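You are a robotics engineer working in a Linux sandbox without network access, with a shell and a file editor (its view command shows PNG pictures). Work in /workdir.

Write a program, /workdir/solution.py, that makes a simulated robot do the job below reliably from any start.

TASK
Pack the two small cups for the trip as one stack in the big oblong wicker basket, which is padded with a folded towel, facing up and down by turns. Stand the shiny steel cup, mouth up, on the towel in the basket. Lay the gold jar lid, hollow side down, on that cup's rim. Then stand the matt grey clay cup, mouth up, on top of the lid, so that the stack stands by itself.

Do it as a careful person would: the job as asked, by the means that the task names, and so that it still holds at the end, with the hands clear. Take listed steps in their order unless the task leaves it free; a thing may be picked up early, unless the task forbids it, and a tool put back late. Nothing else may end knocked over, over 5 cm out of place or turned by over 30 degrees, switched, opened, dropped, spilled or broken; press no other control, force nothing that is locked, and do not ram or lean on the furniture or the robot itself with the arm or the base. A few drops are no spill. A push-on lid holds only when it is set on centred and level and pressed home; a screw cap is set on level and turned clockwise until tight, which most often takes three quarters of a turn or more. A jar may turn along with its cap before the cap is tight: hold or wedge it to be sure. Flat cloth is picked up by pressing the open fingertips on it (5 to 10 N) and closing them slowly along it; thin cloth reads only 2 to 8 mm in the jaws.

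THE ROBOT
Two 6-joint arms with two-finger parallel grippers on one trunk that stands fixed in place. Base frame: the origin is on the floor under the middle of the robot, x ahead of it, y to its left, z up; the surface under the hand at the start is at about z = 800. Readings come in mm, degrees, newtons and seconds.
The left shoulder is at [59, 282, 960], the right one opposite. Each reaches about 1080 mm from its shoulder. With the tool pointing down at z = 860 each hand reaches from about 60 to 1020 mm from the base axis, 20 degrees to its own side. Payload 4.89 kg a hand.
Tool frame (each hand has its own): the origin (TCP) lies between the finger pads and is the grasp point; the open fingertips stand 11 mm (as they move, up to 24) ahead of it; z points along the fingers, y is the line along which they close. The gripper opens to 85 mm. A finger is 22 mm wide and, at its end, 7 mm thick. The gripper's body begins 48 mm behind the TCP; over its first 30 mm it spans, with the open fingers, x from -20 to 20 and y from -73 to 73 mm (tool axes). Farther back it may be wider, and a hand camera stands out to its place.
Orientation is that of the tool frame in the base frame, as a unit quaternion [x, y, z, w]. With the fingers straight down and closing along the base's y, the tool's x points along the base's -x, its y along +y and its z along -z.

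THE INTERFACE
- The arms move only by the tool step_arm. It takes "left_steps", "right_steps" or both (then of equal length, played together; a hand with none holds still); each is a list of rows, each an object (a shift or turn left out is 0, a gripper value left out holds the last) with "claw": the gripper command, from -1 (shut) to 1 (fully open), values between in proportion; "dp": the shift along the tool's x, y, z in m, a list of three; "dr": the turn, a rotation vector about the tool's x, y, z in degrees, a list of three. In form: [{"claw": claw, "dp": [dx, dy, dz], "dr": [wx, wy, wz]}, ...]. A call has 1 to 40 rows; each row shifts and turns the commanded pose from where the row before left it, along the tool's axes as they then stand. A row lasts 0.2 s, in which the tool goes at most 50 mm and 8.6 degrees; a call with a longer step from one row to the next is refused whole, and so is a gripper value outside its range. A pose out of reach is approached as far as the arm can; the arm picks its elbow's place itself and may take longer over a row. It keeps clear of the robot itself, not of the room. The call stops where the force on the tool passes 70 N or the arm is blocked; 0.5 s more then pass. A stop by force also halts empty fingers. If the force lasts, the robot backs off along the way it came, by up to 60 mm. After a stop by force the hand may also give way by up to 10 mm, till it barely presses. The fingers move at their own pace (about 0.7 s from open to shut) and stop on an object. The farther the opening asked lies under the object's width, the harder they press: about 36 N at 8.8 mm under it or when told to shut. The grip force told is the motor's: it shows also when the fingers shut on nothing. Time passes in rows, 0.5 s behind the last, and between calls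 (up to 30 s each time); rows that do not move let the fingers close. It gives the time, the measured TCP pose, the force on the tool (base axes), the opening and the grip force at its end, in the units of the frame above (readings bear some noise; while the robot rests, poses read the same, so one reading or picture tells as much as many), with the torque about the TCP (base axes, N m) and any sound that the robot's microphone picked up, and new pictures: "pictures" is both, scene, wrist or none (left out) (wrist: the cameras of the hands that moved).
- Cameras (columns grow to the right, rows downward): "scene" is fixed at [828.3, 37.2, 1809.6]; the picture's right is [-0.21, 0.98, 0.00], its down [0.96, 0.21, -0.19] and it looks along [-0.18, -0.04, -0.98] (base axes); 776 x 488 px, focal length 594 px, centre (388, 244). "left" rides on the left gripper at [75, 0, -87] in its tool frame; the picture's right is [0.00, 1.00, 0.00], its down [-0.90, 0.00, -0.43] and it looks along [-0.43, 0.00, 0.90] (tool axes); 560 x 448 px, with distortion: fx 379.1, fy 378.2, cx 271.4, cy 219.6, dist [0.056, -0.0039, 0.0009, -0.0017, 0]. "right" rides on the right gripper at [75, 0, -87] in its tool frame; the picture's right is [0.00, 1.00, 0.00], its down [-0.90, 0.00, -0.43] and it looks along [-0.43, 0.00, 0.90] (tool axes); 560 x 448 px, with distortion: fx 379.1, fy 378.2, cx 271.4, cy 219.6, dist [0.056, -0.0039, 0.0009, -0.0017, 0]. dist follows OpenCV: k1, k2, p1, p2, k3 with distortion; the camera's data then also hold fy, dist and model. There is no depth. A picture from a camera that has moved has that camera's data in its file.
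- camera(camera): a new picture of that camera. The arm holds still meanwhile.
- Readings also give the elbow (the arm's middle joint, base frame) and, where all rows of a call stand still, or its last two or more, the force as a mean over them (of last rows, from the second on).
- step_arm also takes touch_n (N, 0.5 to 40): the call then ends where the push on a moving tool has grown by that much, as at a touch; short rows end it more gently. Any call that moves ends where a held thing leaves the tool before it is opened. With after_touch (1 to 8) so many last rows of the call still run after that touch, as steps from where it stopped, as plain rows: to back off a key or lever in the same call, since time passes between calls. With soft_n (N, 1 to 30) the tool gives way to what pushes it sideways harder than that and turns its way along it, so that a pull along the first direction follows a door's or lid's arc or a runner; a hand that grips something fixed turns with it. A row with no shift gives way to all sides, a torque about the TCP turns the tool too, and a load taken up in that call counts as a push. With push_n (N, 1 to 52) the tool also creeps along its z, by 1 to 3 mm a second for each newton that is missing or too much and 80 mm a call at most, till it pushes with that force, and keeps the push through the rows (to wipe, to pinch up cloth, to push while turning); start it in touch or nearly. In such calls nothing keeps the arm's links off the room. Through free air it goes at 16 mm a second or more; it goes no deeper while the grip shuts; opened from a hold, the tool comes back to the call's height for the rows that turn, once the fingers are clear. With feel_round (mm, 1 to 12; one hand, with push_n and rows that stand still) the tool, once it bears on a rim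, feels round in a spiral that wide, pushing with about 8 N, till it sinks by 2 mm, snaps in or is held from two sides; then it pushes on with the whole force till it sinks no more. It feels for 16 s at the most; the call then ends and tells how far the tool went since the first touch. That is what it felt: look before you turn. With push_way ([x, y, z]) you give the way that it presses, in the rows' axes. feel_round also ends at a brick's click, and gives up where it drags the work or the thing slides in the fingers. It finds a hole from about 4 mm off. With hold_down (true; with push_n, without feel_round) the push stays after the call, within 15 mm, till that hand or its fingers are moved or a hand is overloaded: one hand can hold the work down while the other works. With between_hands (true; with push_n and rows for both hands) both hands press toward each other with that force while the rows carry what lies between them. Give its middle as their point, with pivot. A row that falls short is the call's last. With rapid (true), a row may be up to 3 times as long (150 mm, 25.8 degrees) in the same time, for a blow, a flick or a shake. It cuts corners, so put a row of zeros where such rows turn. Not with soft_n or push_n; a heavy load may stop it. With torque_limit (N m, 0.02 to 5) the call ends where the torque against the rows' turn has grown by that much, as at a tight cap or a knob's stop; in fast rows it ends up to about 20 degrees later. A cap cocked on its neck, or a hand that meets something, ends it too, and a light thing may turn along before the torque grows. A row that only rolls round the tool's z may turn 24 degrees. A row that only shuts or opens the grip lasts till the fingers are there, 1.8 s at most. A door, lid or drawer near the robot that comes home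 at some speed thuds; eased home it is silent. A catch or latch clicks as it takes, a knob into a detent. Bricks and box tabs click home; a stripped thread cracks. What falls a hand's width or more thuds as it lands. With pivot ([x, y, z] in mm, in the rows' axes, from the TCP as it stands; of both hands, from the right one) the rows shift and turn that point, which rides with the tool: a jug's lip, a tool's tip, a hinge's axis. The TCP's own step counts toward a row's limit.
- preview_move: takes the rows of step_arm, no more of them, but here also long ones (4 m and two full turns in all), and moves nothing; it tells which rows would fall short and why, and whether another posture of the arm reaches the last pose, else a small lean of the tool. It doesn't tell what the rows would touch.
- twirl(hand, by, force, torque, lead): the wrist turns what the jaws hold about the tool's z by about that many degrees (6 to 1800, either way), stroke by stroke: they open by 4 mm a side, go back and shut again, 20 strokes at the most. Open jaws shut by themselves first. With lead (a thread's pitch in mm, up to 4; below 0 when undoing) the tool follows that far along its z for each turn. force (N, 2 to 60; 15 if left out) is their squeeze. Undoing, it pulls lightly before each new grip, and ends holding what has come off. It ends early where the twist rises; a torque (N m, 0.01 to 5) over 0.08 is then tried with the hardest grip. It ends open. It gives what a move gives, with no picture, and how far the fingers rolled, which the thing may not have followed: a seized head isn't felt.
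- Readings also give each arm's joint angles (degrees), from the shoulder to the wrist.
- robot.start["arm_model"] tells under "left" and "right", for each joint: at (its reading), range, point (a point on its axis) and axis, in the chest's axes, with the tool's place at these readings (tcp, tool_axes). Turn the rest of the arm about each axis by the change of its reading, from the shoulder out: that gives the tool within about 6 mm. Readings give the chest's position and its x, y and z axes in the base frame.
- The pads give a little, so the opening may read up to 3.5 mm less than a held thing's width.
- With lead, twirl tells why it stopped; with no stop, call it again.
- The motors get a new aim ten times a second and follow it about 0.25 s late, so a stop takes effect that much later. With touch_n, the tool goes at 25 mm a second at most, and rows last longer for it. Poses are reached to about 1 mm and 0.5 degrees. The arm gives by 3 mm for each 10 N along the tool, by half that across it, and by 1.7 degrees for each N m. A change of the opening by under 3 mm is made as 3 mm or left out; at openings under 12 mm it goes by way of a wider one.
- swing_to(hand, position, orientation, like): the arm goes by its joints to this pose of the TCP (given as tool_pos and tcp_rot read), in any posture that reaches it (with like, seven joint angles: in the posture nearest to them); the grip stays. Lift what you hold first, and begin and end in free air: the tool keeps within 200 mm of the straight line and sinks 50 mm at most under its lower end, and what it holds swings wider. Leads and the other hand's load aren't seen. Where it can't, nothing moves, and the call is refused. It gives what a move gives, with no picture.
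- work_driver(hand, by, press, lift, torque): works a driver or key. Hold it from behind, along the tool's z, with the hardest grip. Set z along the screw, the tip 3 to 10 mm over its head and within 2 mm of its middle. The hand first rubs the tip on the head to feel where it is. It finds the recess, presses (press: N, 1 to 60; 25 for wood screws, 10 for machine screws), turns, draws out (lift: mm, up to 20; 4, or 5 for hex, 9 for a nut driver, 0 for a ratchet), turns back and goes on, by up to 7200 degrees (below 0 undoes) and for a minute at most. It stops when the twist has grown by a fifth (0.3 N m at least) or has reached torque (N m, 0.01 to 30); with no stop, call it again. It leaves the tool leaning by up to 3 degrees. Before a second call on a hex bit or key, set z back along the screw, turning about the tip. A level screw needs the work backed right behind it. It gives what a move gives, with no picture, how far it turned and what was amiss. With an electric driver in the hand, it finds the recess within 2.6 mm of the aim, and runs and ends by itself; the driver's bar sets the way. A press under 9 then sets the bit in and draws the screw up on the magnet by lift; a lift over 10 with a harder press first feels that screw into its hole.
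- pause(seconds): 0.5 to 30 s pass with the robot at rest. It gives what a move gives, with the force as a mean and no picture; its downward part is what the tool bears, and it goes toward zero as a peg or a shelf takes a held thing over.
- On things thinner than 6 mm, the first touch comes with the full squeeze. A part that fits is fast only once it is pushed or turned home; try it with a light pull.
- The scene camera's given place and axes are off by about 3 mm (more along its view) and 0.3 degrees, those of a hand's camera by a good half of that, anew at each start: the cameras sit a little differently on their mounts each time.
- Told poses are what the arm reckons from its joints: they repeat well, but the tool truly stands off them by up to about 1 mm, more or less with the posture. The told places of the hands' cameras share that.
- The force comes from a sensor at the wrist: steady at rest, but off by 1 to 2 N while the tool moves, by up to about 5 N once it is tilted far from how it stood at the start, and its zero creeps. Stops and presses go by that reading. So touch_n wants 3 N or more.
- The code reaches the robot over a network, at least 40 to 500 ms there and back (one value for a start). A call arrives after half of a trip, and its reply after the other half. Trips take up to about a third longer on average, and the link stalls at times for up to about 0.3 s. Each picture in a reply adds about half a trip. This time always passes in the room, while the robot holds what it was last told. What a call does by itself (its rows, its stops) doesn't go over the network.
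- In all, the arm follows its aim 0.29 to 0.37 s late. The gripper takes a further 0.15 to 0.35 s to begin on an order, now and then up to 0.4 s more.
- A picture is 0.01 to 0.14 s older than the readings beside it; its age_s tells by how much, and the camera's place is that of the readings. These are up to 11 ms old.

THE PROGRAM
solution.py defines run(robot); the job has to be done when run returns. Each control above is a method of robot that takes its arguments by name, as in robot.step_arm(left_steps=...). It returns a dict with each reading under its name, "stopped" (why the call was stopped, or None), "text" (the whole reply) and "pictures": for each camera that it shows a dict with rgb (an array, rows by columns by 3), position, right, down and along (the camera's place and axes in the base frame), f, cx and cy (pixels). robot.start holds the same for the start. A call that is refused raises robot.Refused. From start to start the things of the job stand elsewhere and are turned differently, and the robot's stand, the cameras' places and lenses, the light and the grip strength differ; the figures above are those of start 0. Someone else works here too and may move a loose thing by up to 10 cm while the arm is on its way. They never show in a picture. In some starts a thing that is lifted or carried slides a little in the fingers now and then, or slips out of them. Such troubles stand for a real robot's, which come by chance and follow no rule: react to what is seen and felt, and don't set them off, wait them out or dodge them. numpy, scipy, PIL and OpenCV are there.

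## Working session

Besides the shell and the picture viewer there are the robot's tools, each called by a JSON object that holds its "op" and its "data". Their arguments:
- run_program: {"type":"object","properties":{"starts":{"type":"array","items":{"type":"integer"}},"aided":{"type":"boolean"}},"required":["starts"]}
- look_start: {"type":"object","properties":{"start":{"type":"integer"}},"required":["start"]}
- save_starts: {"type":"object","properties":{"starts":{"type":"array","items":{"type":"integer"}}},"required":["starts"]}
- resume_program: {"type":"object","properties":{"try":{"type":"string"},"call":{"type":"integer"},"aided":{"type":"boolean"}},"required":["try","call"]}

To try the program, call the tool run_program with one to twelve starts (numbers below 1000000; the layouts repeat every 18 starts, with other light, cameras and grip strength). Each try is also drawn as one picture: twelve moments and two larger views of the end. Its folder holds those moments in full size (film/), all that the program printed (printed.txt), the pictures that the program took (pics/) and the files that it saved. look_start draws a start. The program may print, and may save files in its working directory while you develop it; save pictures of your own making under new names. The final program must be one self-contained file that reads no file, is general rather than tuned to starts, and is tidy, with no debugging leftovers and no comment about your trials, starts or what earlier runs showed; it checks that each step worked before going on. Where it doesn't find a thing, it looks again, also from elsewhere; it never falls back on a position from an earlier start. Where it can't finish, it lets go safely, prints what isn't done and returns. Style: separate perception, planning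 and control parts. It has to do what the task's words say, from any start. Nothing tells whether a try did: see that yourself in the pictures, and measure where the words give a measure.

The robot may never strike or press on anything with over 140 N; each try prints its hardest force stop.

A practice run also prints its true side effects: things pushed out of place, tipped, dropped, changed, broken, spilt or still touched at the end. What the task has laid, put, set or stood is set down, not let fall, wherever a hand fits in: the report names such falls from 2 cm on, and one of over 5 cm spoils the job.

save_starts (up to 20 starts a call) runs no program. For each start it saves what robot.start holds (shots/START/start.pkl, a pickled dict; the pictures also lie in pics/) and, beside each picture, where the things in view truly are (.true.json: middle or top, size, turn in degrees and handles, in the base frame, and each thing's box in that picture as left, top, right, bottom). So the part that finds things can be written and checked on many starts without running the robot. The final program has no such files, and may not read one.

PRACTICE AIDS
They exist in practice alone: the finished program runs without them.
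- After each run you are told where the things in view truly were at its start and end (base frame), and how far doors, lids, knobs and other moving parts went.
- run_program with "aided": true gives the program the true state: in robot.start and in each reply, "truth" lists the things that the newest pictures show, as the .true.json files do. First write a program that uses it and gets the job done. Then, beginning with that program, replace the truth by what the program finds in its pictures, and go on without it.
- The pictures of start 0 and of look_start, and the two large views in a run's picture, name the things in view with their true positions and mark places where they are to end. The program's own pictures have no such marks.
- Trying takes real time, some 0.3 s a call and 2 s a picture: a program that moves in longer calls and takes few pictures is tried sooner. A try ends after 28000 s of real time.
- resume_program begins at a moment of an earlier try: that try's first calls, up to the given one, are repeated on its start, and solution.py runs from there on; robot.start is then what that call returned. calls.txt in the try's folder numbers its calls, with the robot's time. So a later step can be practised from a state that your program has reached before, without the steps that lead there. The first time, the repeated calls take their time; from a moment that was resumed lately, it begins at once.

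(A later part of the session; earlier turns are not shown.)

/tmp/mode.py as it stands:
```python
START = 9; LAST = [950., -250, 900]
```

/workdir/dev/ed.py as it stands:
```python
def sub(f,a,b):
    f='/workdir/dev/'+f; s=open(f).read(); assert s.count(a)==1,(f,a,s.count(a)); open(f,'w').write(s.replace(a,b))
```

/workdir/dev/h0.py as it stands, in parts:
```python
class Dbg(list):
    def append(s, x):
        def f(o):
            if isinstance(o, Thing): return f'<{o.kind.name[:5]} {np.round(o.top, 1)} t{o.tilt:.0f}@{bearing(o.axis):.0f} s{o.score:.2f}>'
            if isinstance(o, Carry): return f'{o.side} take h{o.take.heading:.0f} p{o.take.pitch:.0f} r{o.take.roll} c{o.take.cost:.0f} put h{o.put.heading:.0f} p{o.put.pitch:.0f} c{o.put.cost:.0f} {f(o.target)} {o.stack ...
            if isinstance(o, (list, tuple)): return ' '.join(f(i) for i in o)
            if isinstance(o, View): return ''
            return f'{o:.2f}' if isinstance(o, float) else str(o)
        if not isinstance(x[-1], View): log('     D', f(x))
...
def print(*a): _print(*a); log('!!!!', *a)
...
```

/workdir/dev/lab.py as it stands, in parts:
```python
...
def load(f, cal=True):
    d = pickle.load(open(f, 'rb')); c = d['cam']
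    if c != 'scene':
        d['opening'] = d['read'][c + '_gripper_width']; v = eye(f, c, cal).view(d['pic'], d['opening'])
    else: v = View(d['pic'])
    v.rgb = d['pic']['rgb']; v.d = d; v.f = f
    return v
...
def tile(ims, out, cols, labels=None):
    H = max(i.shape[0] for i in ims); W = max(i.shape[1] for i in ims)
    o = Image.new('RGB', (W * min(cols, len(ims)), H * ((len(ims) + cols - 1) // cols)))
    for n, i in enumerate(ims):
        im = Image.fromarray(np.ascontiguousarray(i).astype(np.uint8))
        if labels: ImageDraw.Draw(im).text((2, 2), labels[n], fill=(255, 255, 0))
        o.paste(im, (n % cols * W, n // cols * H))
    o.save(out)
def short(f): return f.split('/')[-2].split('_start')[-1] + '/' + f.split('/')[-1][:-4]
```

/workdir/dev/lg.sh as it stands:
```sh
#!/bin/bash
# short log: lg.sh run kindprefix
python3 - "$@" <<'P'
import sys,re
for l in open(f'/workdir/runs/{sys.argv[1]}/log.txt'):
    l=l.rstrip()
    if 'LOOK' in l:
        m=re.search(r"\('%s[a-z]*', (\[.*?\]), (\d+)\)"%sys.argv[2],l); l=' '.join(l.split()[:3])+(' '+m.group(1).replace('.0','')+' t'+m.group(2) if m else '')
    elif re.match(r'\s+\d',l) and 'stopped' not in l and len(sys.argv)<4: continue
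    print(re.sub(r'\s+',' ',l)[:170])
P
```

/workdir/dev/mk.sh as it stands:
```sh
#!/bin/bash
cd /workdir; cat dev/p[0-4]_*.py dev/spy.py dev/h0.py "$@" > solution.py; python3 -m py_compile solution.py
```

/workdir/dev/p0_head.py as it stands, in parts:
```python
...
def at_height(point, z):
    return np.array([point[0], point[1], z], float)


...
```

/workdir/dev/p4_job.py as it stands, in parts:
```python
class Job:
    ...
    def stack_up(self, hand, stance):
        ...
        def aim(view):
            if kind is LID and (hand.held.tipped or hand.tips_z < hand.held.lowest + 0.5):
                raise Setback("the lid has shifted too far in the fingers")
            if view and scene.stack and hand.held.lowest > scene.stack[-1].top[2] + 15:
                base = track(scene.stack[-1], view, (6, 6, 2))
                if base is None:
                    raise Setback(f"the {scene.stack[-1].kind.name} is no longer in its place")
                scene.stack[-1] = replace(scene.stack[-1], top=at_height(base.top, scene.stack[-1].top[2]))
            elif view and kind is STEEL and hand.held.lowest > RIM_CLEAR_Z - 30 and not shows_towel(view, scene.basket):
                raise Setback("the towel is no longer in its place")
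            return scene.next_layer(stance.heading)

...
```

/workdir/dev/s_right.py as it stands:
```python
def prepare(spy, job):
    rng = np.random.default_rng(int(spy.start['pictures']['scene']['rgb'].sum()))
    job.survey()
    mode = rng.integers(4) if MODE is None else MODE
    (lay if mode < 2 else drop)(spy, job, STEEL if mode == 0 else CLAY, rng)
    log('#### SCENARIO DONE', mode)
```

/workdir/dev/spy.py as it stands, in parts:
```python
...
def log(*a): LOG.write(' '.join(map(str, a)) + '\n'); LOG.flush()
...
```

```bash
cd /workdir; dev/lg.sh 023_start6 lid all | grep -v "D \[" | awk '/PLAN <gold/{f=1} f' | cut -c1-130 | grep -vE "LOOK [0-9]+ (pick|check)" | head -150
```

```text
 D PLAN <gold [799.1 -32.6 814.9] t0@142 s1.25> left take h47 p0 r0 c14 put h-4 p0 c0 <gold [846.8 235.6 899.8] t0@0 s1.00> True
 70.0 l 2 [834.9, 249.1, 990.0] 85.1 0.0 [-0.2, 0.4, 0.1]
 75.4 l 18 [796.5, -31.2, 990.1] 85.1 0.1 [-0.5, 0.1, -0.3]
 77.1 l 5 [797.8, -31.5, 894.7] 85.1 0.0 [-0.1, 0.1, 0.0]
 D <gold [800.8 -32.8 813.5] t0@-180 s1.35> 1.00
 79.5 l 7 [800.0, -31.7, 862.8] 85.1 0.0 [0.0, 0.3, 0.7]
 D <gold [800.5 -32.9 814.3] t0@138 s1.41> 1.00
 82.0 l 8 [800.3, -31.6, 824.0] 85.1 0.1 [-0.2, -0.1, 1.0]
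 D <gold [800.1 -32.7 813.8] t0@-180 s1.32> 1.00
 84.4 l 1 [800.4, -31.6, 824.3] 60.5 33.6 [-0.5, 0.7, 4.2]
 85.3 l 1 [800.3, -31.6, 824.3] 60.5 34.0 [-0.5, 0.9, 3.9]
 86.4 l 2 [799.7, -31.6, 835.1] 60.5 34.0 [-0.2, -0.2, -0.3]
 88.2 l 6 [800.3, -31.8, 975.7] 60.5 33.7 [-0.2, 0.4, -0.7]
 91.1 l 11 [846.9, 237.2, 976.4] 59.2 29.2 [-0.8, -0.5, -0.3]
LOOK 19 look-at-load [847, 238, 992] t1
 D <gold [850. 237. 984.] t8@135 s0.33> 0.67
 D <gold [857.5 236.2 981. ] t9@-28 s0.54> 0.72
 D <gold [850.3 234.7 995.5] t1@72 s0.93> 0.44
!!!! Setback: the lid has shifted too far in the fingers
 92.7 l 2 [846.6, 236.8, 987.7] 59.2 29.4 [-0.5, 0.0, -0.6]
 96.4 l 15 [639.5, -48.1, 971.3] 59.2 29.4 [0.0, 0.7, 0.3]
LOOK 20 look-at-load [640, -48, 987] t1
 D <gold [641.1 -50.4 992.9] t2@-9 s1.01> 0.36
 102.4 l 13 [638.5, -48.0, 844.8] 59.2 29.9 [-0.5, 0.4, 0.4]
LOOK 21 look-at-load [639, -47, 859] t0
 D <gold [640.6 -50.1 864.4] t1@47 s1.12> 0.42
 106.9 l 24 [637.9, -47.6, 820.6] 59.2 29.3 [-0.2, 0.2, 0.4] stopped in row 18 (left hand): the force on the tool changed
LOOK 22 look-at-load [639, -47, 835] t0
 D <gold [639.4 -48.1 840.8] t1@56 s1.14> 0.42
 108.6 l 1 [637.9, -47.6, 820.7] 85.1 0.1 [0.0, -0.3, 0.4]
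 109.5 l 1 [637.9, -47.6, 820.7] 85.1 0.1 [-0.2, -0.3, 0.2]
 111.2 l 5 [638.1, -48.1, 890.3] 85.1 0.1 [-0.5, 0.1, -0.6]
LOOK 23 put-down [640, -45, 807] t0
 D <gold [640. -46.3 813.2] t0@161 s1.19> 1.00
 113.0 l 4 [637.9, -47.9, 990.0] 85.1 0.0 [-0.3, 0.0, -0.2]
 115.5 l 9 [775.8, 238.7, 1090.5] 85.1 0.1 [-1.4, 0.2, -0.2]
 D <steel [846.2 232.5 886.2] t0@148 s1.17> 1.00
 D PLAN <gold [640. -46.3 813.2] t0@161 s1.19> left take h-28 p0 r0 c0 put h-4 p0 c0 <gold [846.2 234.5 900.2] t0@0 s1.00> True
 118.3 l 9 [639.8, -46.6, 990.0] 85.1 0.1 [-0.3, 0.7, -0.1]
 120.0 l 5 [639.9, -46.0, 892.6] 85.1 0.1 [-0.6, 0.0, -0.2]
 D <gold [640.1 -46.7 812.9] t0@139 s1.17> 1.00
 122.3 l 7 [640.5, -47.2, 862.6] 85.1 0.0 [0.0, 0.2, 0.3]
 D <gold [640. -46. 813.] t0@162 s1.22> 1.00
 124.9 l 8 [640.2, -46.1, 822.3] 85.1 0.1 [-0.5, 0.4, 0.4]
 D <gold [640.1 -46.2 813.7] t0@149 s1.26> 1.00
 127.1 l 1 [640.1, -46.2, 822.8] 60.5 33.9 [-0.3, -0.1, 1.2]
 128.0 l 1 [640.1, -46.2, 822.7] 60.5 33.6 [-0.4, -0.4, 1.3]
 129.1 l 2 [639.8, -46.0, 834.4] 60.5 34.4 [0.1, 0.2, -0.6]
 131.0 l 6 [639.3, -45.2, 975.2] 60.5 34.1 [-0.4, 0.3, -0.4]
 134.5 l 14 [845.2, 235.2, 975.4] 60.5 34.3 [-0.4, 0.0, 0.3]
LOOK 28 look-at-load [845, 236, 964] t0
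 D <gold [846. 234.3 970.8] t1@-7 s1.07> 0.72
!!!! Setback: the lid has shifted too far in the fingers
 135.9 l 2 [845.0, 235.0, 986.7] 60.5 33.7 [0.2, -0.2, -0.1]
 139.6 l 15 [639.0, -49.1, 970.3] 60.5 32.9 [0.4, 0.4, 0.5]
LOOK 29 look-at-load [639, -48, 966] t0
 D <gold [639.4 -49.7 973. ] t0@175 s1.23> 0.67
 145.6 l 13 [640.7, -50.3, 843.5] 60.5 33.3 [-0.1, 0.1, 0.5]
LOOK 30 look-at-load [640, -49, 839] t0
 D <gold [640.5 -50.2 845.4] t1@79 s1.25> 0.72
 150.1 l 24 [641.0, -50.2, 820.7] 59.2 30.1 [-0.5, 0.3, 1.2] stopped in row 18 (left hand): the force on the tool changed
LOOK 31 look-at-load [641, -49, 836] t5
 D <gold [644.9 -52.4 840.2] t3@-42 s0.74> 0.42
 D <gold [645.6 -53.9 838. ] t4@12 s0.85> 0.50
 D <gold [642.7 -51. 842.5] t5@-29 s1.07> 0.42
 152.1 l 1 [641.0, -50.2, 820.7] 85.1 0.2 [-0.3, 0.1, 0.8]
 152.9 l 1 [641.0, -50.2, 820.7] 85.1 0.0 [-0.3, 0.1, 0.6]
 154.6 l 5 [640.9, -50.0, 890.4] 85.1 0.1 [-0.3, -0.2, -0.1]
LOOK 32 put-down [641, -50, 807] t0
 D <gold [641.9 -51.3 813. ] t0@-20 s1.19> 1.00
 156.4 l 4 [640.5, -50.7, 989.9] 85.1 0.2 [-0.2, -0.2, -0.3]
 158.9 l 9 [776.0, 235.9, 1092.0] 85.1 0.1 [-1.4, -0.8, -0.1]
 D <steel [845.7 234. 885.6] t1@140 s1.19> 1.00
 D PLAN <gold [641.9 -51.3 813. ] t0@-20 s1.19> left take h-29 p0 r0 c0 put h-4 p0 c0 <gold [845.7 236. 899.6] t0@0 s1.00> True
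 161.7 l 9 [641.6, -51.9, 989.5] 85.1 0.0 [-0.1, 0.1, 0.1]
 163.4 l 5 [642.0, -52.2, 892.0] 85.1 0.0 [-0.4, 0.2, 0.4]
 D <gold [641.6 -50.6 813.2] t0@-4 s1.19> 1.00
 165.6 l 6 [641.7, -51.3, 862.6] 85.1 0.0 [0.0, -0.6, 0.3]
 D <gold [641.7 -50.9 813.2] t0@27 s1.23> 1.00
 168.4 l 9 [641.6, -51.2, 823.0] 85.1 0.1 [-0.1, 0.3, 0.6]
 D <gold [641.6 -51. 813.5] t0@69 s1.28> 1.00
 170.7 l 1 [641.7, -51.1, 823.5] 60.5 34.4 [-0.2, 0.5, 1.0]
 171.6 l 1 [641.7, -51.1, 823.4] 60.5 34.0 [-0.1, 0.6, 1.0]
 172.7 l 2 [641.5, -51.1, 834.8] 60.5 33.9 [-0.3, 0.1, -0.1]
 174.6 l 6 [641.5, -51.0, 975.2] 60.5 34.2 [-0.3, -0.4, -0.3]
 178.2 l 15 [846.1, 235.0, 976.3] 59.2 30.3 [-0.6, -0.5, 0.6]
LOOK 37 look-at-load [846, 236, 991] t0
 D <gold [850.8 236.9 984. ] t9@-27 s0.43> 0.67
 D <gold [857.6 235.6 982. ] t7@171 s0.65> 0.61
 D <gold [848.2 235.1 994.6] t2@-177 s0.92> 0.42
!!!! Setback: the lid has shifted too far in the fingers
 179.8 l 2 [846.1, 234.8, 988.0] 59.2 30.3 [-0.1, -0.2, -0.4]
 183.5 l 15 [639.1, -50.7, 970.4] 60.1 31.4 [-0.1, 0.0, 0.1]
LOOK 38 look-at-load [638, -49, 992] t0
 D <gold [640.2 -49.8 998.5] t1@29 s0.88> 0.31
 D <gold [643.8 -54.4 992.6] t4@79 s0.75> 0.39
 D <gold [ 639. -49.1 1000.4] t2@-117 s0.72> 0.33
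 189.7 l 13 [639.6, -50.5, 843.4] 60.5 32.4 [0.0, -0.2, 1.1]
LOOK 39 look-at-load [639, -49, 865] t0
 D <gold [639.5 -50.3 871.9] t1@-104 s0.83> 0.31
 D <gold [639.2 -50. 872. ] t1@-33 s0.87> 0.33
 D <gold [636.5 -50. 881.3] t20@122 s0.44> 0.22
 194.6 l 24 [639.5, -51.0, 819.9] 60.7 32.5 [-0.1, 0.1, 1.5] stopped in row 19 (left hand): the force on the tool changed
LOOK 40 look-at-load [639, -50, 841] t0
 D <gold [638.9 -50.9 847.9] t1@-18 s0.90> 0.31
 D <gold [639.6 -51.4 847.5] t1@-153 s0.84> 0.33
 D <gold [633.4 -50. 857.9] t13@94 s0.40> 0.19
 196.5 l 1 [639.5, -51.0, 819.9] 85.1 0.1 [-0.2, 0.1, 0.2]
 197.4 l 1 [639.5, -51.0, 820.0] 85.1 0.1 [-0.1, -0.4, 0.5]
 199.1 l 5 [639.6, -50.3, 889.9] 85.1 0.1 [-0.3, -0.1, -0.1]
LOOK 41 put-down [638, -51, 807] t0
 D <gold [638. -53.4 812.8] t0@-73 s1.20> 1.00
 201.1 l 5 [640.5, -50.3, 990.1] 85.1 0.0 [-0.2, -0.2, -0.2]
 203.5 l 9 [776.8, 239.4, 1090.4] 85.1 0.1 [-0.9, -0.6, -0.1]
 D <steel [844.1 232.2 886.4] t1@52 s1.19> 1.00
 D PLAN <gold [638. -53.4 812.8] t0@-73 s1.20> left take h-29 p0 r0 c0 put h-4 p0 c0 <gold [844.1 234.2 900.4] t0@0 s1.00> True
 206.4 l 9 [638.9, -53.1, 989.6] 85.1 0.2 [0.0, 0.2, 0.3]
 208.1 l 5 [639.2, -53.1, 892.3] 85.1 0.1 [-0.4, -0.4, 0.7]
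 D <gold [637.5 -53.1 812.7] t0@-105 s1.21> 1.00
 210.4 l 7 [638.3, -53.2, 862.0] 85.1 0.2 [-0.2, 0.0, 0.7]
 D <gold [638.2 -52.7 813.4] t0@-81 s1.21> 1.00
 212.9 l 8 [638.7, -52.3, 823.4] 85.1 0.1 [-0.5, 0.0, 0.5]
 D <gold [638.2 -53.1 813.3] t0@-108 s1.27> 1.00
 215.6 l 1 [638.6, -52.5, 823.5] 60.5 33.9 [-1.0, -1.2, 3.0]
 216.4 l 1 [638.6, -52.5, 823.4] 60.5 34.3 [-1.0, -1.0, 2.9]
 217.5 l 2 [638.3, -51.9, 834.5] 60.5 33.9 [0.0, 0.0, -0.3]
 219.4 l 6 [638.3, -51.7, 975.6] 60.5 33.8 [-0.1, 0.2, -0.1]
 223.1 l 15 [845.1, 234.6, 974.7] 60.5 33.4 [-0.4, -0.4, 0.6]
LOOK 46 look-at-load [845, 236, 965] t1
 D <gold [844.5 234. 972.5] t2@-1 s1.06> 0.69
!!!! Setback: the lid has shifted too far in the fingers
 224.5 l 2 [845.2, 235.1, 986.0] 60.5 32.7 [0.1, 0.2, -0.7]
 228.2 l 15 [640.8, -48.9, 970.7] 60.5 33.0 [0.6, 0.3, 0.3]
LOOK 47 look-at-load [640, -48, 961] t1
 D <gold [640.1 -50.1 968. ] t2@-34 s1.21> 0.72
 234.2 l 13 [640.4, -48.9, 843.4] 60.5 33.5 [-0.1, -0.2, 0.5]
LOOK 48 look-at-load [640, -48, 834] t1
 D <gold [640.6 -50.3 840.4] t2@-10 s1.31> 0.72
 238.7 l 24 [640.3, -49.3, 820.3] 60.5 33.4 [-0.5, 0.0, 1.9] stopped in row 18 (left hand): the force on the tool changed
LOOK 49 look-at-load [640, -48, 811] t1
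 D <gold [640.6 -49.4 817.2] t2@-15 s1.32> 0.72
 240.5 l 1 [640.2, -49.3, 820.4] 85.1 0.1 [0.0, -0.3, 0.5]
 241.4 l 1 [640.3, -49.3, 820.4] 85.1 0.0 [-0.1, -0.2, 0.3]
 243.1 l 5 [640.1, -49.0, 890.3] 85.1 0.1 [-0.1, 0.0, 0.1]
LOOK 50 put-down [640, -49, 807] t0
 D <gold [640.9 -50.2 812.8] t0@38 s1.20> 1.00
 244.8 l 4 [640.4, -48.7, 989.3] 85.1 0.0 [-0.3, 0.0, -0.1]
 247.3 l 9 [774.7, 237.3, 1091.5] 85.1 0.1 [-1.1, -0.4, -0.6]
 D <steel [844.7 232.4 886.9] t1@4 s1.20> 1.00
 D PLAN <gold [640.9 -50.2 812.8] t0@38 s1.20> left take h-29 p0 r0 c0 put h-4 p0 c0 <gold [844.7 234.4 900.9] t0@0 s1.00> True
```

```bash
cd /workdir; dev/lg.sh 023_start6 unf all | awk '/PUT <gold/{f=1} f' | cut -c1-150 | grep -vE "LOOK [0-9]+ (pick)" | tail -32; echo; dev/lg.sh 023_start13 lid | grep -E "PUT|PLAN|!!!|stopped|stack-up|put-down" | cut -c1-170
```

```text
 D <clay [654.8 -60.9 855.7] t0@-104 s1.65> 1.00
 363.9 l 9 [654.4, -60.6, 849.9] 84.7 0.1 [0.4, 0.0, 0.3]
 D <clay [655. -61.6 856.1] t0@178 s1.50> 1.00
 366.2 l 1 [654.4, -60.6, 849.8] 65.1 20.8 [0.2, -0.2, 0.3]
 367.1 l 1 [654.4, -60.6, 849.8] 65.1 20.8 [0.4, 0.3, 0.4]
 368.2 l 2 [654.4, -60.5, 861.8] 65.1 20.4 [-0.3, 0.3, -1.0]
 370.1 l 6 [654.0, -61.1, 1000.8] 64.5 17.2 [0.1, 0.0, -1.4]
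 373.8 l 15 [843.2, 234.5, 1001.1] 64.5 17.0 [-0.5, 0.1, -0.7]
LOOK 74 look-at-load [844, 236, 979] t1
 D <clay [ 845.6 233.8 1007. ] t1@-2 s1.48> 0.64
 D <gold [840.6 233.7 899.1] t2@-7 s0.72> 0.58
 376.0 l 3 [835.4, 234.5, 972.7] 64.5 17.2 [0.1, 0.3, -0.8]
LOOK 75 look-at-load [836, 236, 951] t1
 D <clay [837.8 234.5 978.9] t1@18 s1.34> 0.67
 D <gold [839.5 233.7 899. ] t2@-7 s0.52> 0.42
 377.2 l 1 [835.5, 234.5, 972.8] 64.5 16.9 [0.4, 0.2, -0.7]
 382.2 l 24 [834.9, 234.4, 944.9] 64.0 21.0 [-0.3, 0.3, 1.1] stopped in row 22 (left hand): the force on the tool changed
LOOK 76 look-at-load [836, 235, 927] t3
 D <clay [837.7 234.1 954.8] t3@-1 s1.30> 0.61
 383.7 l 1 [834.9, 234.4, 944.9] 85.1 0.1 [-0.3, 0.3, 0.4]
 384.6 l 1 [834.9, 234.4, 944.9] 85.1 0.0 [0.0, 0.2, 0.5]
 386.3 l 5 [834.8, 234.4, 1014.9] 85.1 0.1 [0.1, 0.3, -0.2]
LOOK 77 stack-up [834, 236, 926] t0
 D <clay [834.7 234.5 953.8] t1@31 s1.53> 1.00
 D PUT <clay [836.4 234.3 953.5] t0@0 s1.00> <clay [834.7 234.5 953.8] t1@31 s1.53> <gold [839.5 233.7 898.5] t2@-7 s0.98>
 388.2 l 5 [764.6, 238.8, 1158.8] 85.1 0.1 [0.0, -0.2, -0.2]
LOOK 78 check-stack [834, 236, 926] t0
 D <clay [833.8 234.6 953.5] t1@11 s1.42> 1.00
 390.9 l 9 [479.3, 398.8, 1129.8] 85.1 0.1 [0.4, 0.0, 0.1]
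!!!! done
EYE [array([-1.10145761, -0.45975077, -2.03365669]), array([-3.09617707, 1.12359074, 3.40229865])]
LOOK 79 end [834, 236, 926] t0

 D PLAN <steel [ 897.5 -149.9 862.4] t0@-29 s1.33> right take h49 p15 r0 c20 put h47 p15 c29 <steel [847. 137.5 885. ] t0@0 s1.00> True
 74.0 r 24 [846.9, 136.8, 875.9] 65.9 17.9 [0.1, 0.2, 1.0] stopped in row 21 (right hand): the force on the tool change
LOOK 15 stack-up [800, -130, 807] t0
 D PUT <steel [847. 137.5 885. ] t0@0 s1.00> <steel [847.6 137.2 884.6] t1@-79 s1.32>
 D PLAN <gold [ 800.5 -128.9 813.5] t0@-51 s1.20> left take h-38 p5 r0 c37 put h-10 p5 c5 <gold [847.6 139.2 898.6] t0@0 s1.00> True
 119.3 l 24 [845.9, 141.2, 908.1] 61.0 23.6 [0.0, -0.4, 0.2] stopped in row 21 (left hand): the force on the tool changed
LOOK 22 stack-up [848, 138, 889] t24
 D PUT <gold [848.3 140.3 898.6] t0@0 s1.00> <gold [848.3 136.6 894.6] t24@-105 s1.33> <steel [848. 138.3 884.6] t1@-79 s1.32>
!!!! Setback: the lid tipped into the cup's mouth
 D PLAN <gold [848.3 136.6 894.6] t24@-105 s1.33> left take h75 p0 r0 c7 put h-35 p0 c0 <gold [ 650. -150. 814.] t0@0 s1.00> False
 165.5 l 24 [651.0, -150.9, 834.0] 60.3 17.6 [0.2, 0.2, 0.6] stopped in row 18 (left hand): the force on the tool changed
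LOOK 30 put-down [652, -151, 807] t0
 D PLAN <gold [ 652.8 -151.7 812.4] t0@-114 s1.23> left take h-35 p0 r0 c0 put h-10 p0 c0 <gold [847.3 149.9 898.1] t0@0 s1.00> True
 204.3 l 24 [848.7, 148.0, 907.0] 60.3 17.7 [0.5, -0.3, 0.8] stopped in row 20 (left hand): the force on the tool changed
LOOK 37 stack-up [848, 148, 892] t0
 D PUT <gold [848.6 148. 898.1] t0@0 s1.00> <gold [847.8 148.1 898. ] t1@-178 s1.20> <steel [847. 138.7 884.1] t4@-50 s1.11>
 D PLAN <clay [ 899.8 -249.6 855.5] t0@41 s1.59> right take h2 p20 r0 c23 put h38 p20 c34 <clay [847.9 149.4 953. ] t0@0 s1.00> True
 249.6 r 24 [848.7, 148.8, 950.1] 65.1 16.7 [0.3, -0.5, 0.7] stopped in row 20 (right hand): the force on the tool change
LOOK 44 stack-up [848, 148, 892] t0
 D PUT <clay [848.6 149.4 953. ] t0@0 s1.00> <clay [849.1 149.2 953.1] t0@-55 s1.53> <gold [848.5 148.3 898. ] t1@-178 s1.20>
!!!! done
```

```bash
cd /workdir; dev/lg.sh 023_start6 unf | awk '/PUT <gold/{f=1} f' | cut -c1-150 | head -24; cat > /tmp/v.py <<'E'
exec(open('/workdir/dev/lab.py').read())
fs=sorted(glob.glob('/workdir/runs/023_start6/07[45]*.pkl'))
vs=[load(f) for f in fs]
tile([v.rgb for v in vs],'/workdir/tmp/v.png',2,[short(f) for f in fs])
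E
python3 /tmp/v.py
```

```text
 D PUT <gold [845.2 234.7 900.9] t0@0 s1.00> <gold [845. 234.3 898. ] t1@-92 s1.09> <steel [845.1 232.7 886.9] t1@4 s1.20>
 D PLAN <clay [ 899.4 -149.7 855. ] t0@-77 s1.50> right take h19 p0 r0 c10 put h20 p0 c0 <clay [650. -60. 855.] t0@0 s1.00> False
LOOK 59 pick [900, -150, 828] t0
 D <clay [ 899.3 -151. 854.6] t0@-139 s1.65> 1.00
LOOK 60 pick [900, -150, 828] t0
 D <clay [ 899.3 -150. 855.1] t0@-155 s1.60> 1.00
LOOK 61 pick [900, -150, 828] t0
 D <clay [ 900.1 -149.7 854.3] t0@103 s1.53> 1.00
LOOK 62 look-at-load [650, -60, 907] t0
 D <clay [650.5 -59.8 934.5] t0@71 s1.59> 0.72
LOOK 63 look-at-load [650, -60, 852] t0
 D <clay [650.2 -59.8 879.7] t0@168 s1.57> 0.72
 311.4 r 24 [649.8, -60.4, 851.1] 67.1 33.1 [0.2, 0.1, 0.5] stopped in row 19 (right hand): the force on the tool change
LOOK 64 look-at-load [650, -60, 828] t0
 D <clay [650.3 -60.1 854.8] t0@133 s1.54> 0.72
LOOK 65 put-down [650, -60, 828] t0
 D <clay [650.2 -60.3 854.4] t0@6 s1.60> 1.00
 D PLAN <clay [650.2 -60.3 854.4] t0@6 s1.60> left take h-29 p0 r0 c0 put h-4 p0 c0 <clay [845. 234.3 953. ] t0@0 s1.00> True
LOOK 66 pick [650, -60, 828] t0
 D <clay [649.8 -60.4 856.6] t0@-115 s1.69> 1.00
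LOOK 67 pick [650, -60, 828] t0
 D <clay [649.6 -60.4 856.4] t0@-173 s1.65> 1.00
LOOK 68 pick [650, -60, 828] t0
 D <clay [649.8 -60.3 857. ] t0@-162 s1.52> 1.00
```

View /workdir/tmp/v.png

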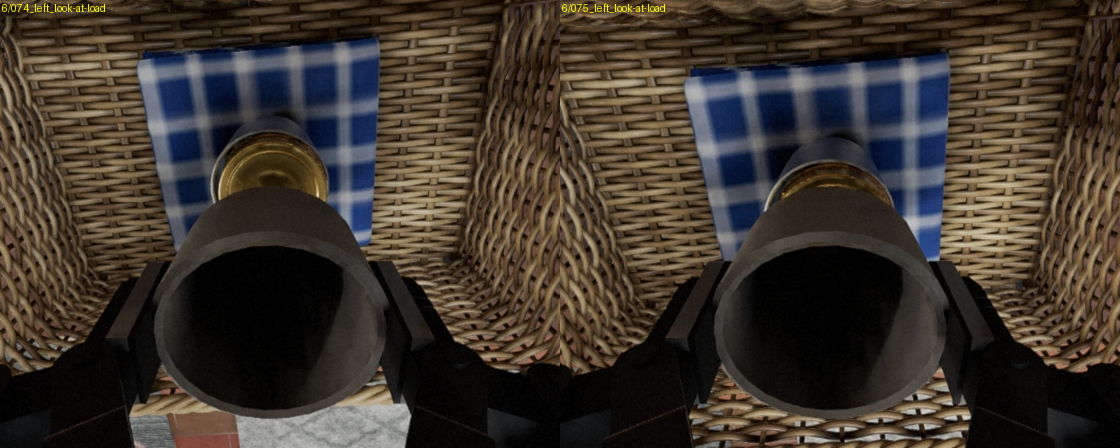

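```bash
cd /workdir; cat > /tmp/st.py <<'E'
import re,glob,numpy as np
def vec(s): return np.array([float(x) for x in s.split()])
for run in sorted(glob.glob('runs/0[12][0-9]_start*')):
    try: L=open(run+'/log.txt').read().split('\n')
    except: continue
    prior={}; cur=None; out=[]; tr=None
    for l in L:
        m=re.search(r'D PUT <(\w+) .*?> <(\w+) \[(.*?)\]',l)
        if m:
            if out: print(run[5:],cur,' | '.join(out))
            out=[]; prior[m.group(2)]=vec(m.group(3)); cur=None
        m=re.search(r'D PLAN <(\w+) .*?> (\w+) take',l)
        if m: cur=(m.group(1),m.group(2)[0]) if l.rstrip().endswith('True') else None; out=[]
        if 'LOOK' in l: tag=l.split()[2]
        m=re.match(r'\s+D <(\w+) \[(.*?)\] t\d+@\S+ s(\S+)> (\S+)',l)
        if m and cur and tag=='look-at-load' and m.group(1)!=cur[0] and m.group(1) in prior:
            d=vec(m.group(2))-prior[m.group(1)]
            out.append(f'{d[0]:+.1f} {d[1]:+.1f} s{m.group(3)} v{m.group(4)}')
E
python3 /tmp/st.py | sort -k2,2 -s
```

```text
012_start20 ('gold', 'l') -0.1 -0.2 s1.46 v0.78 | +0.0 +0.2 s1.23 v0.58
013_start22 ('gold', 'l') -0.3 -0.7 s1.25 v0.58 | +0.2 -0.5 s0.95 v0.47
013_start23 ('gold', 'l') -0.9 +0.3 s1.20 v0.61 | -0.7 +0.8 s0.84 v0.44
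013_start24 ('gold', 'l') +1.8 -0.4 s1.18 v0.58 | +1.2 +0.1 s0.94 v0.47
013_start25 ('gold', 'l') -0.5 +0.2 s1.39 v0.81 | -0.6 +0.7 s1.21 v0.58
013_start26 ('gold', 'l') -0.5 -0.3 s1.42 v0.92 | -0.4 -0.3 s1.23 v0.61
013_start27 ('gold', 'l') +0.7 -0.6 s1.43 v0.83 | +1.0 -0.2 s1.24 v0.61
018_start3 ('gold', 'l') +0.0 -1.3 s1.24 v0.61 | +0.4 +0.0 s0.94 v0.47
019_start10 ('gold', 'l') -1.4 +1.2 s1.34 v0.78 | -1.9 +1.4 s1.19 v0.58
019_start15 ('gold', 'l') +0.3 -0.7 s1.22 v0.58 | -0.1 -0.1 s0.94 v0.47
020_start4 ('gold', 'l') -0.8 +0.0 s1.08 v0.56 | -1.8 +0.0 s0.86 v0.47
021_start9 ('gold', 'l') -0.3 +0.1 s1.30 v0.64 | -0.9 +0.2 s1.05 v0.53
022_start9 ('gold', 'l') +0.0 -0.6 s1.30 v0.64 | -0.4 -0.4 s0.87 v0.50
023_start13 ('gold', 'l') +0.1 +0.6 s1.32 v0.64 | +0.4 +1.1 s0.95 v0.50
023_start13 ('gold', 'l') -0.7 -0.5 s1.04 v0.58 | -1.0 +0.4 s0.81 v0.47
023_start6 ('gold', 'l') -1.9 -1.3 s1.14 v0.58 | -1.7 -0.9 s0.93 v0.53
```

```bash
cd /workdir; sed -i 's/(\\w+) \\\[/(\\w+) +\\[/g' /tmp/st.py; python3 /tmp/st.py | grep clay
```

```text
012_start20 ('clay', 'l') -0.3 +0.2 s1.04 v0.67 | -1.1 +0.6 s0.75 v0.56
013_start22 ('clay', 'l') -0.4 +0.4 s0.90 v0.61 | -0.8 +0.9 s0.72 v0.53
013_start23 ('clay', 'l') +0.8 -0.2 s0.80 v0.61 | +0.5 +0.5 s0.66 v0.50
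013_start24 ('clay', 'l') -0.6 -0.9 s0.90 v0.58 | -0.7 -0.2 s0.70 v0.53
013_start25 ('clay', 'l') -2.0 +0.1 s1.07 v0.67 | -1.9 +0.8 s0.74 v0.56
013_start26 ('clay', 'l') -1.4 -0.3 s0.98 v0.67 | -1.6 -0.5 s0.75 v0.56
013_start27 ('clay', 'l') -0.9 -1.2 s1.02 v0.67 | -0.7 -0.8 s0.72 v0.56
018_start3 ('clay', 'l') +0.1 +0.2 s0.87 v0.56 | -0.2 +0.3 s0.69 v0.44
019_start15 ('clay', 'l') +0.0 +0.2 s0.82 v0.53 | -0.1 +0.9 s0.66 v0.47
020_start4 ('clay', 'l') +0.4 -0.2 s0.83 v0.53 | +0.3 +0.3 s0.64 v0.44
022_start9 ('clay', 'l') -0.4 +0.9 s1.10 v0.64 | -0.8 +1.2 s0.79 v0.53
023_start13 ('clay', 'r') -0.9 +0.2 s0.94 v0.64 | +0.7 +0.2 s0.83 v0.64
023_start6 ('clay', 'l') -4.4 -0.6 s0.72 v0.58 | -5.5 -0.6 s0.52 v0.42
```

```bash
cd /workdir; python3 - <<'E'
exec(open('/workdir/dev/ed.py').read())
sub('p4_job.py','''                scene.stack[-1] = replace(scene.stack[-1], top=at_height(base.top, scene.stack[-1].top[2]))
''','''                if base.score > 0.78:   # the load may hide too much of it for a good fit
                    scene.stack[-1] = replace(scene.stack[-1], top=at_height(base.top, scene.stack[-1].top[2]))
''')
E
echo "MODE=0" > /tmp/mode.py; dev/mk.sh /tmp/mode.py dev/s_lay.py dev/s_right.py
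```

```text
(no output)
```

{"op": "run_program", "data": {"starts": [8,14], "aided": true}}

```text
start 8: the program ran to its end; ended at 106 s after 54 calls; force stops 0; side effects: dose cup tipped; dosing cup was let fall 4 cm into its place; picture: runs/024_start8/film.png
truly, at the start (base frame, mm): dosing cup middle [950.0, -150.0, 830.0], turned 0.0 degrees; folded tea towel middle [900.0, 130.0, 816.0], turned 0.0 degrees; lid middle [850.0, -130.0, 807.0], turned 0.0 degrees; unfired clay cup middle [950.0, -250.0, 828.0], turned 0.0 degrees; banding wheel head middle [657.0, 170.0, 885.0], turned to -0.0 degrees (shut 0.0, open 360.0); banding wheel middle [650.0, 170.0, 830.0], turned 90.0 degrees; slip brush middle [553.0, 30.0, 804.0], turned 0.0 degrees; plain terracotta pot middle [600.0, 330.0, 846.0], turned 0.0 degrees; stapler arm middle [570.0, -419.0, 841.0], turned to -0.0 degrees (shut 0.0, open 9.0); sheet of wrapping paper middle [640.0, -150.0, 800.0], its own corners [[763.0, -246.0, 800.0], [756.0, -46.0, 800.0], [517.0, -54.0, 801.0], [524.0, -254.0, 800.0]], 100% lying open; stapler middle [570.0, -420.0, 816.0], turned 90.0 degrees; card reader middle [720.0, -283.0, 827.0], turned 90.0 degrees; white slip tin middle [750.0, -50.0, 809.0], turned 0.0 degrees; card reader five key middle [761.0, -283.0, 831.0], slid to -0.0 (shut 0.0, open 2.0); tape dispenser middle [670.0, -420.0, 836.0], turned 95.0 degrees; spare jar lid middle [570.0, 470.0, 872.0], turned -90.0 degrees
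truly, at the end (base frame, mm): dosing cup middle [1029.0, -93.0, 832.0], turned -2.0 degrees; folded tea towel middle [900.0, 130.0, 816.0], turned 0.0 degrees; lid middle [850.0, -130.0, 807.0], turned 0.0 degrees; unfired clay cup middle [950.0, -250.0, 828.0], turned 0.0 degrees; white slip tin middle [750.0, -50.0, 809.0], turned 0.0 degrees; wicker basket middle [900.0, 130.0, 865.0], turned 90.0 degrees; card reader enter key middle [793.0, -266.0, 825.0], slid to -0.0 (shut 0.0, open 2.0); spare jar lid middle [570.0, 470.0, 872.0], turned -90.0 degrees; card reader five key middle [761.0, -283.0, 831.0], slid to -0.0 (shut 0.0, open 2.0); card reader cancel key middle [793.0, -299.0, 825.0], slid to -0.0 (shut 0.0, open 2.0); sheet of wrapping paper middle [640.0, -150.0, 800.0], its own corners [[763.0, -246.0, 800.0], [756.0, -46.0, 800.0], [517.0, -54.0, 801.0], [524.0, -254.0, 800.0]], 100% lying open; calculator clear key middle [880.0, -323.0, 824.0], slid to -0.0 (shut 0.0, open 3.0); card reader middle [720.0, -283.0, 827.0], turned 90.0 degrees; calculator times key middle [911.0, -323.0, 824.0], slid to -0.0 (shut 0.0, open 3.0); spare jar middle [570.0, 470.0, 837.0], turned -90.0 degrees; plain terracotta pot middle [600.0, 330.0, 846.0], turned 0.0 degrees
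truly, parts that move: banding wheel head turns from 0 (shut) to 360 (open) degrees: -0 at the start, -0 to -0 on the way, -0 at the end; stapler arm turns from 0 (shut) to 9 (open) degrees: -0 at the start, -0 to -0 on the way, -0 at the end; card reader five key slides from 0 (shut) to 2 (open) mm: -0 at the start, -0 to -0 on the way, -0 at the end; card reader cancel key slides from 0 (shut) to 2 (open) mm: -0 at the start, -0 to -0 on the way, -0 at the end; card reader enter key slides from 0 (shut) to 2 (open) mm: -0 at the start, -0 to -0 on the way, -0 at the end; calculator clear key slides from 0 (shut) to 3 (open) mm: -0 at the start, -0 to -0 on the way, -0 at the end; calculator 9 key slides from 0 (shut) to 3 (open) mm: -0 at the start, -0 to -0 on the way, -0 at the end; calculator 8 key slides from 0 (shut) to 3 (open) mm: -0 at the start, -0 to -0 on the way, -0 at the end
lay setback the steel cup is no longer where it was seen
lay setback the steel cup slipped from the right hand
CRASH ValueError('min() iterable argument is empty') 1343

start 14: the program ran to its end; ended at 96 s after 34 calls; force stops 0; side effects: dose cup tipped; dose cup is still touched; picture: runs/024_start14/film.png
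truly, at the start (base frame, mm): dosing cup middle [950.0, -150.0, 830.0], turned 0.0 degrees; folded tea towel middle [900.0, 130.0, 816.0], turned 0.0 degrees; lid middle [850.0, -130.0, 807.0], turned 0.0 degrees; unfired clay cup middle [950.0, -250.0, 828.0], turned 0.0 degrees; stapler arm middle [570.0, -419.0, 841.0], turned to -0.0 degrees (shut 0.0, open 9.0); banding wheel head middle [657.0, 170.0, 885.0], turned to -0.0 degrees (shut 0.0, open 360.0); tape dispenser middle [670.0, -420.0, 836.0], turned 95.0 degrees; stapler middle [570.0, -420.0, 816.0], turned 90.0 degrees; plain terracotta pot middle [600.0, 330.0, 846.0], turned 0.0 degrees; card reader middle [720.0, -283.0, 827.0], turned 90.0 degrees; card reader five key middle [761.0, -283.0, 831.0], slid to -0.0 (shut 0.0, open 2.0); banding wheel middle [650.0, 170.0, 830.0], turned 90.0 degrees; card reader cancel key middle [793.0, -299.0, 825.0], slid to -0.0 (shut 0.0, open 2.0); calculator 7 key middle [880.0, -416.0, 824.0], slid to -0.0 (shut 0.0, open 3.0); calculator 8 key middle [880.0, -385.0, 824.0], slid to -0.0 (shut 0.0, open 3.0); card reader enter key middle [793.0, -266.0, 825.0], slid to -0.0 (shut 0.0, open 2.0)
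truly, at the end (base frame, mm): dosing cup middle [621.0, -148.0, 860.0], turned -69.0 degrees; folded tea towel middle [900.0, 130.0, 816.0], turned 0.0 degrees; lid middle [850.0, -130.0, 807.0], turned 0.0 degrees; unfired clay cup middle [950.0, -250.0, 828.0], turned 0.0 degrees; sheet of wrapping paper middle [640.0, -150.0, 800.0], its own corners [[763.0, -246.0, 800.0], [756.0, -46.0, 800.0], [517.0, -54.0, 801.0], [524.0, -254.0, 800.0]], 100% lying open; white slip tin middle [750.0, -50.0, 809.0], turned 0.0 degrees; card reader middle [720.0, -283.0, 827.0], turned 90.0 degrees; slip brush middle [553.0, 30.0, 804.0], turned 0.0 degrees; stapler middle [570.0, -420.0, 816.0], turned 90.0 degrees; spare jar lid middle [570.0, 470.0, 872.0], turned -90.0 degrees; tape dispenser middle [670.0, -420.0, 836.0], turned 95.0 degrees; stapler arm middle [570.0, -419.0, 841.0], turned to -0.0 degrees (shut 0.0, open 9.0); calculator clear key middle [880.0, -323.0, 824.0], slid to -0.0 (shut 0.0, open 3.0); banding wheel head middle [657.0, 170.0, 885.0], turned to -0.0 degrees (shut 0.0, open 360.0); calculator 9 key middle [880.0, -354.0, 824.0], slid to -0.0 (shut 0.0, open 3.0); spare jar middle [570.0, 470.0, 837.0], turned -90.0 degrees
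truly, parts that move: stapler arm turns from 0 (shut) to 9 (open) degrees: -0 at the start, -0 to -0 on the way, -0 at the end; banding wheel head turns from 0 (shut) to 360 (open) degrees: -0 at the start, -0 to -0 on the way, -0 at the end; card reader five key slides from 0 (shut) to 2 (open) mm: -0 at the start, -0 to -0 on the way, -0 at the end; card reader cancel key slides from 0 (shut) to 2 (open) mm: -0 at the start, -0 to -0 on the way, -0 at the end; calculator 7 key slides from 0 (shut) to 3 (open) mm: -0 at the start, -0 to -0 on the way, -0 at the end; calculator 8 key slides from 0 (shut) to 3 (open) mm: -0 at the start, -0 to -0 on the way, -0 at the end; card reader enter key slides from 0 (shut) to 2 (open) mm: -0 at the start, -0 to -0 on the way, -0 at the end; calculator clear key slides from 0 (shut) to 3 (open) mm: -0 at the start, -0 to -0 on the way, -0 at the end
lay setback the right hand did not get there: fell short
CRASH Stuck('there is no place to put the steel cup down') 1264
```

```bash
cd /workdir; dev/lg.sh 024_start8 dos all | sed -n '18,200p' | cut -c1-140 | tail -42; tail -22 runs/024_start8/calls.txt | cut -c1-100
```

```text
LOOK 13 pick [1025, -172, 830] t0
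 D <steel [1026.2 -174.4 862.1] t0@-168 s1.60> 1.00
 63.2 r 9 [1026.1, -173.2, 851.7] 85.3 0.1 [-0.6, -1.5, 0.8]
LOOK 14 pick [1025, -172, 830] t0
 D <steel [1025.4 -173.5 859.9] t0@166 s1.32> 1.00
 65.8 r 1 [1026.1, -173.2, 852.0] 66.7 20.4 [-0.4, -1.2, 1.4]
 66.8 r 1 [1026.1, -173.2, 852.0] 66.7 21.0 [-0.8, -1.7, 1.1]
 68.0 r 2 [1026.3, -173.2, 864.2] 66.7 20.0 [0.5, -1.4, -1.2]
 69.5 r 6 [1021.8, -174.3, 962.2] 56.0 0.0 [-0.3, -1.4, -0.4] stopped in row 5 (right hand): the held thing left the tool;
!!!! lay setback the steel cup slipped from the right hand
 70.7 r 1 [1021.9, -174.4, 962.2] 85.3 0.1 [-0.4, -1.6, -0.8]
 71.7 r 1 [1021.9, -174.4, 962.2] 85.3 0.1 [-0.1, -1.3, -0.4]
 75.7 r 2 [1021.9, -174.3, 989.8] 85.3 0.0 [0.6, -1.3, -0.6]
 78.5 r 6 [821.9, -197.1, 1045.7] 85.3 0.1 [0.5, -1.0, 0.6]
 81.6 r 7 [822.1, -197.5, 1045.5] 85.3 0.0 [0.7, 0.8, -0.3]
LOOK 15 seek [1029, -93, 832] t87
 85.6 r 13 [938.2, -319.2, 999.7] 85.3 0.0 [-0.4, 0.2, 0.4]
LOOK 16 seek [1029, -93, 832] t87
 89.1 r 12 [871.0, -192.1, 1000.6] 85.3 0.1 [0.6, -0.6, 0.4]
LOOK 17 seek [1029, -93, 832] t87
 92.6 r 12 [850.5, -67.6, 1000.5] 85.3 0.0 [0.7, -0.6, 1.0]
LOOK 18 seek [1029, -93, 832] t87
 D <clay [ 923.7 -347.5 830.1] t73@-3 s0.56> 0.52
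 D <steel [1032.4 -62.8 832.4] t87@87 s1.03> 1.15
Traceback (most recent call last):
 File "solution.py", line 1325, in run
 try: prepare(spy, job); undone = job.run(); print(undone or 'done')
 ~~~~~~~^^^^^^^^^^
 File "solution.py", line 1388, in prepare
 (lay if mode < 2 else drop)(spy, job, STEEL if mode == 0 else CLAY, rng)
 ~~~~~~~~~~~~~~~~~~~~~~~~~~~^^^^^^^^^^^^^^^^^^^^^^^^^^^^^^^^^^^^^^^^^^^^^
 File "solution.py", line 1335, in lay
 try: return lay_once(spy, job, kind, rng)
 ~~~~~~~~^^^^^^^^^^^^^^^^^^^^^
 File "solution.py", line 1343, in lay_once
 _, side, st = min(opts, key=lambda o: o[0]); hand = job.use(side)
 ~~~^^^^^^^^^^^^^^^^^^^^^^^^^^
ValueError: min() iterable argument is empty

!!!! CRASH ValueError('min() iterable argument is empty') 1343
EYE [array([ 1.48188256, -0.64836211, -1.93407257]), array([-4.11551929, -0.39128081, 2.15390422])]
LOOK 19 end [1029, -93, 832] t87
33 60.2 s step_arm
34 60.4 s camera
35 63.2 s step_arm
36 63.4 s camera
37 65.8 s step_arm
38 66.8 s step_arm
39 68.0 s step_arm
40 69.5 s step_arm
41 70.7 s step_arm
42 71.7 s step_arm
43 74.5 s pause
44 75.7 s step_arm
45 78.5 s step_arm
46 81.6 s step_arm
47 81.8 s camera
48 85.6 s step_arm
49 85.8 s camera
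50 89.1 s step_arm
51 89.3 s camera
52 92.6 s step_arm
53 92.8 s camera
54 105.6 s camera
```

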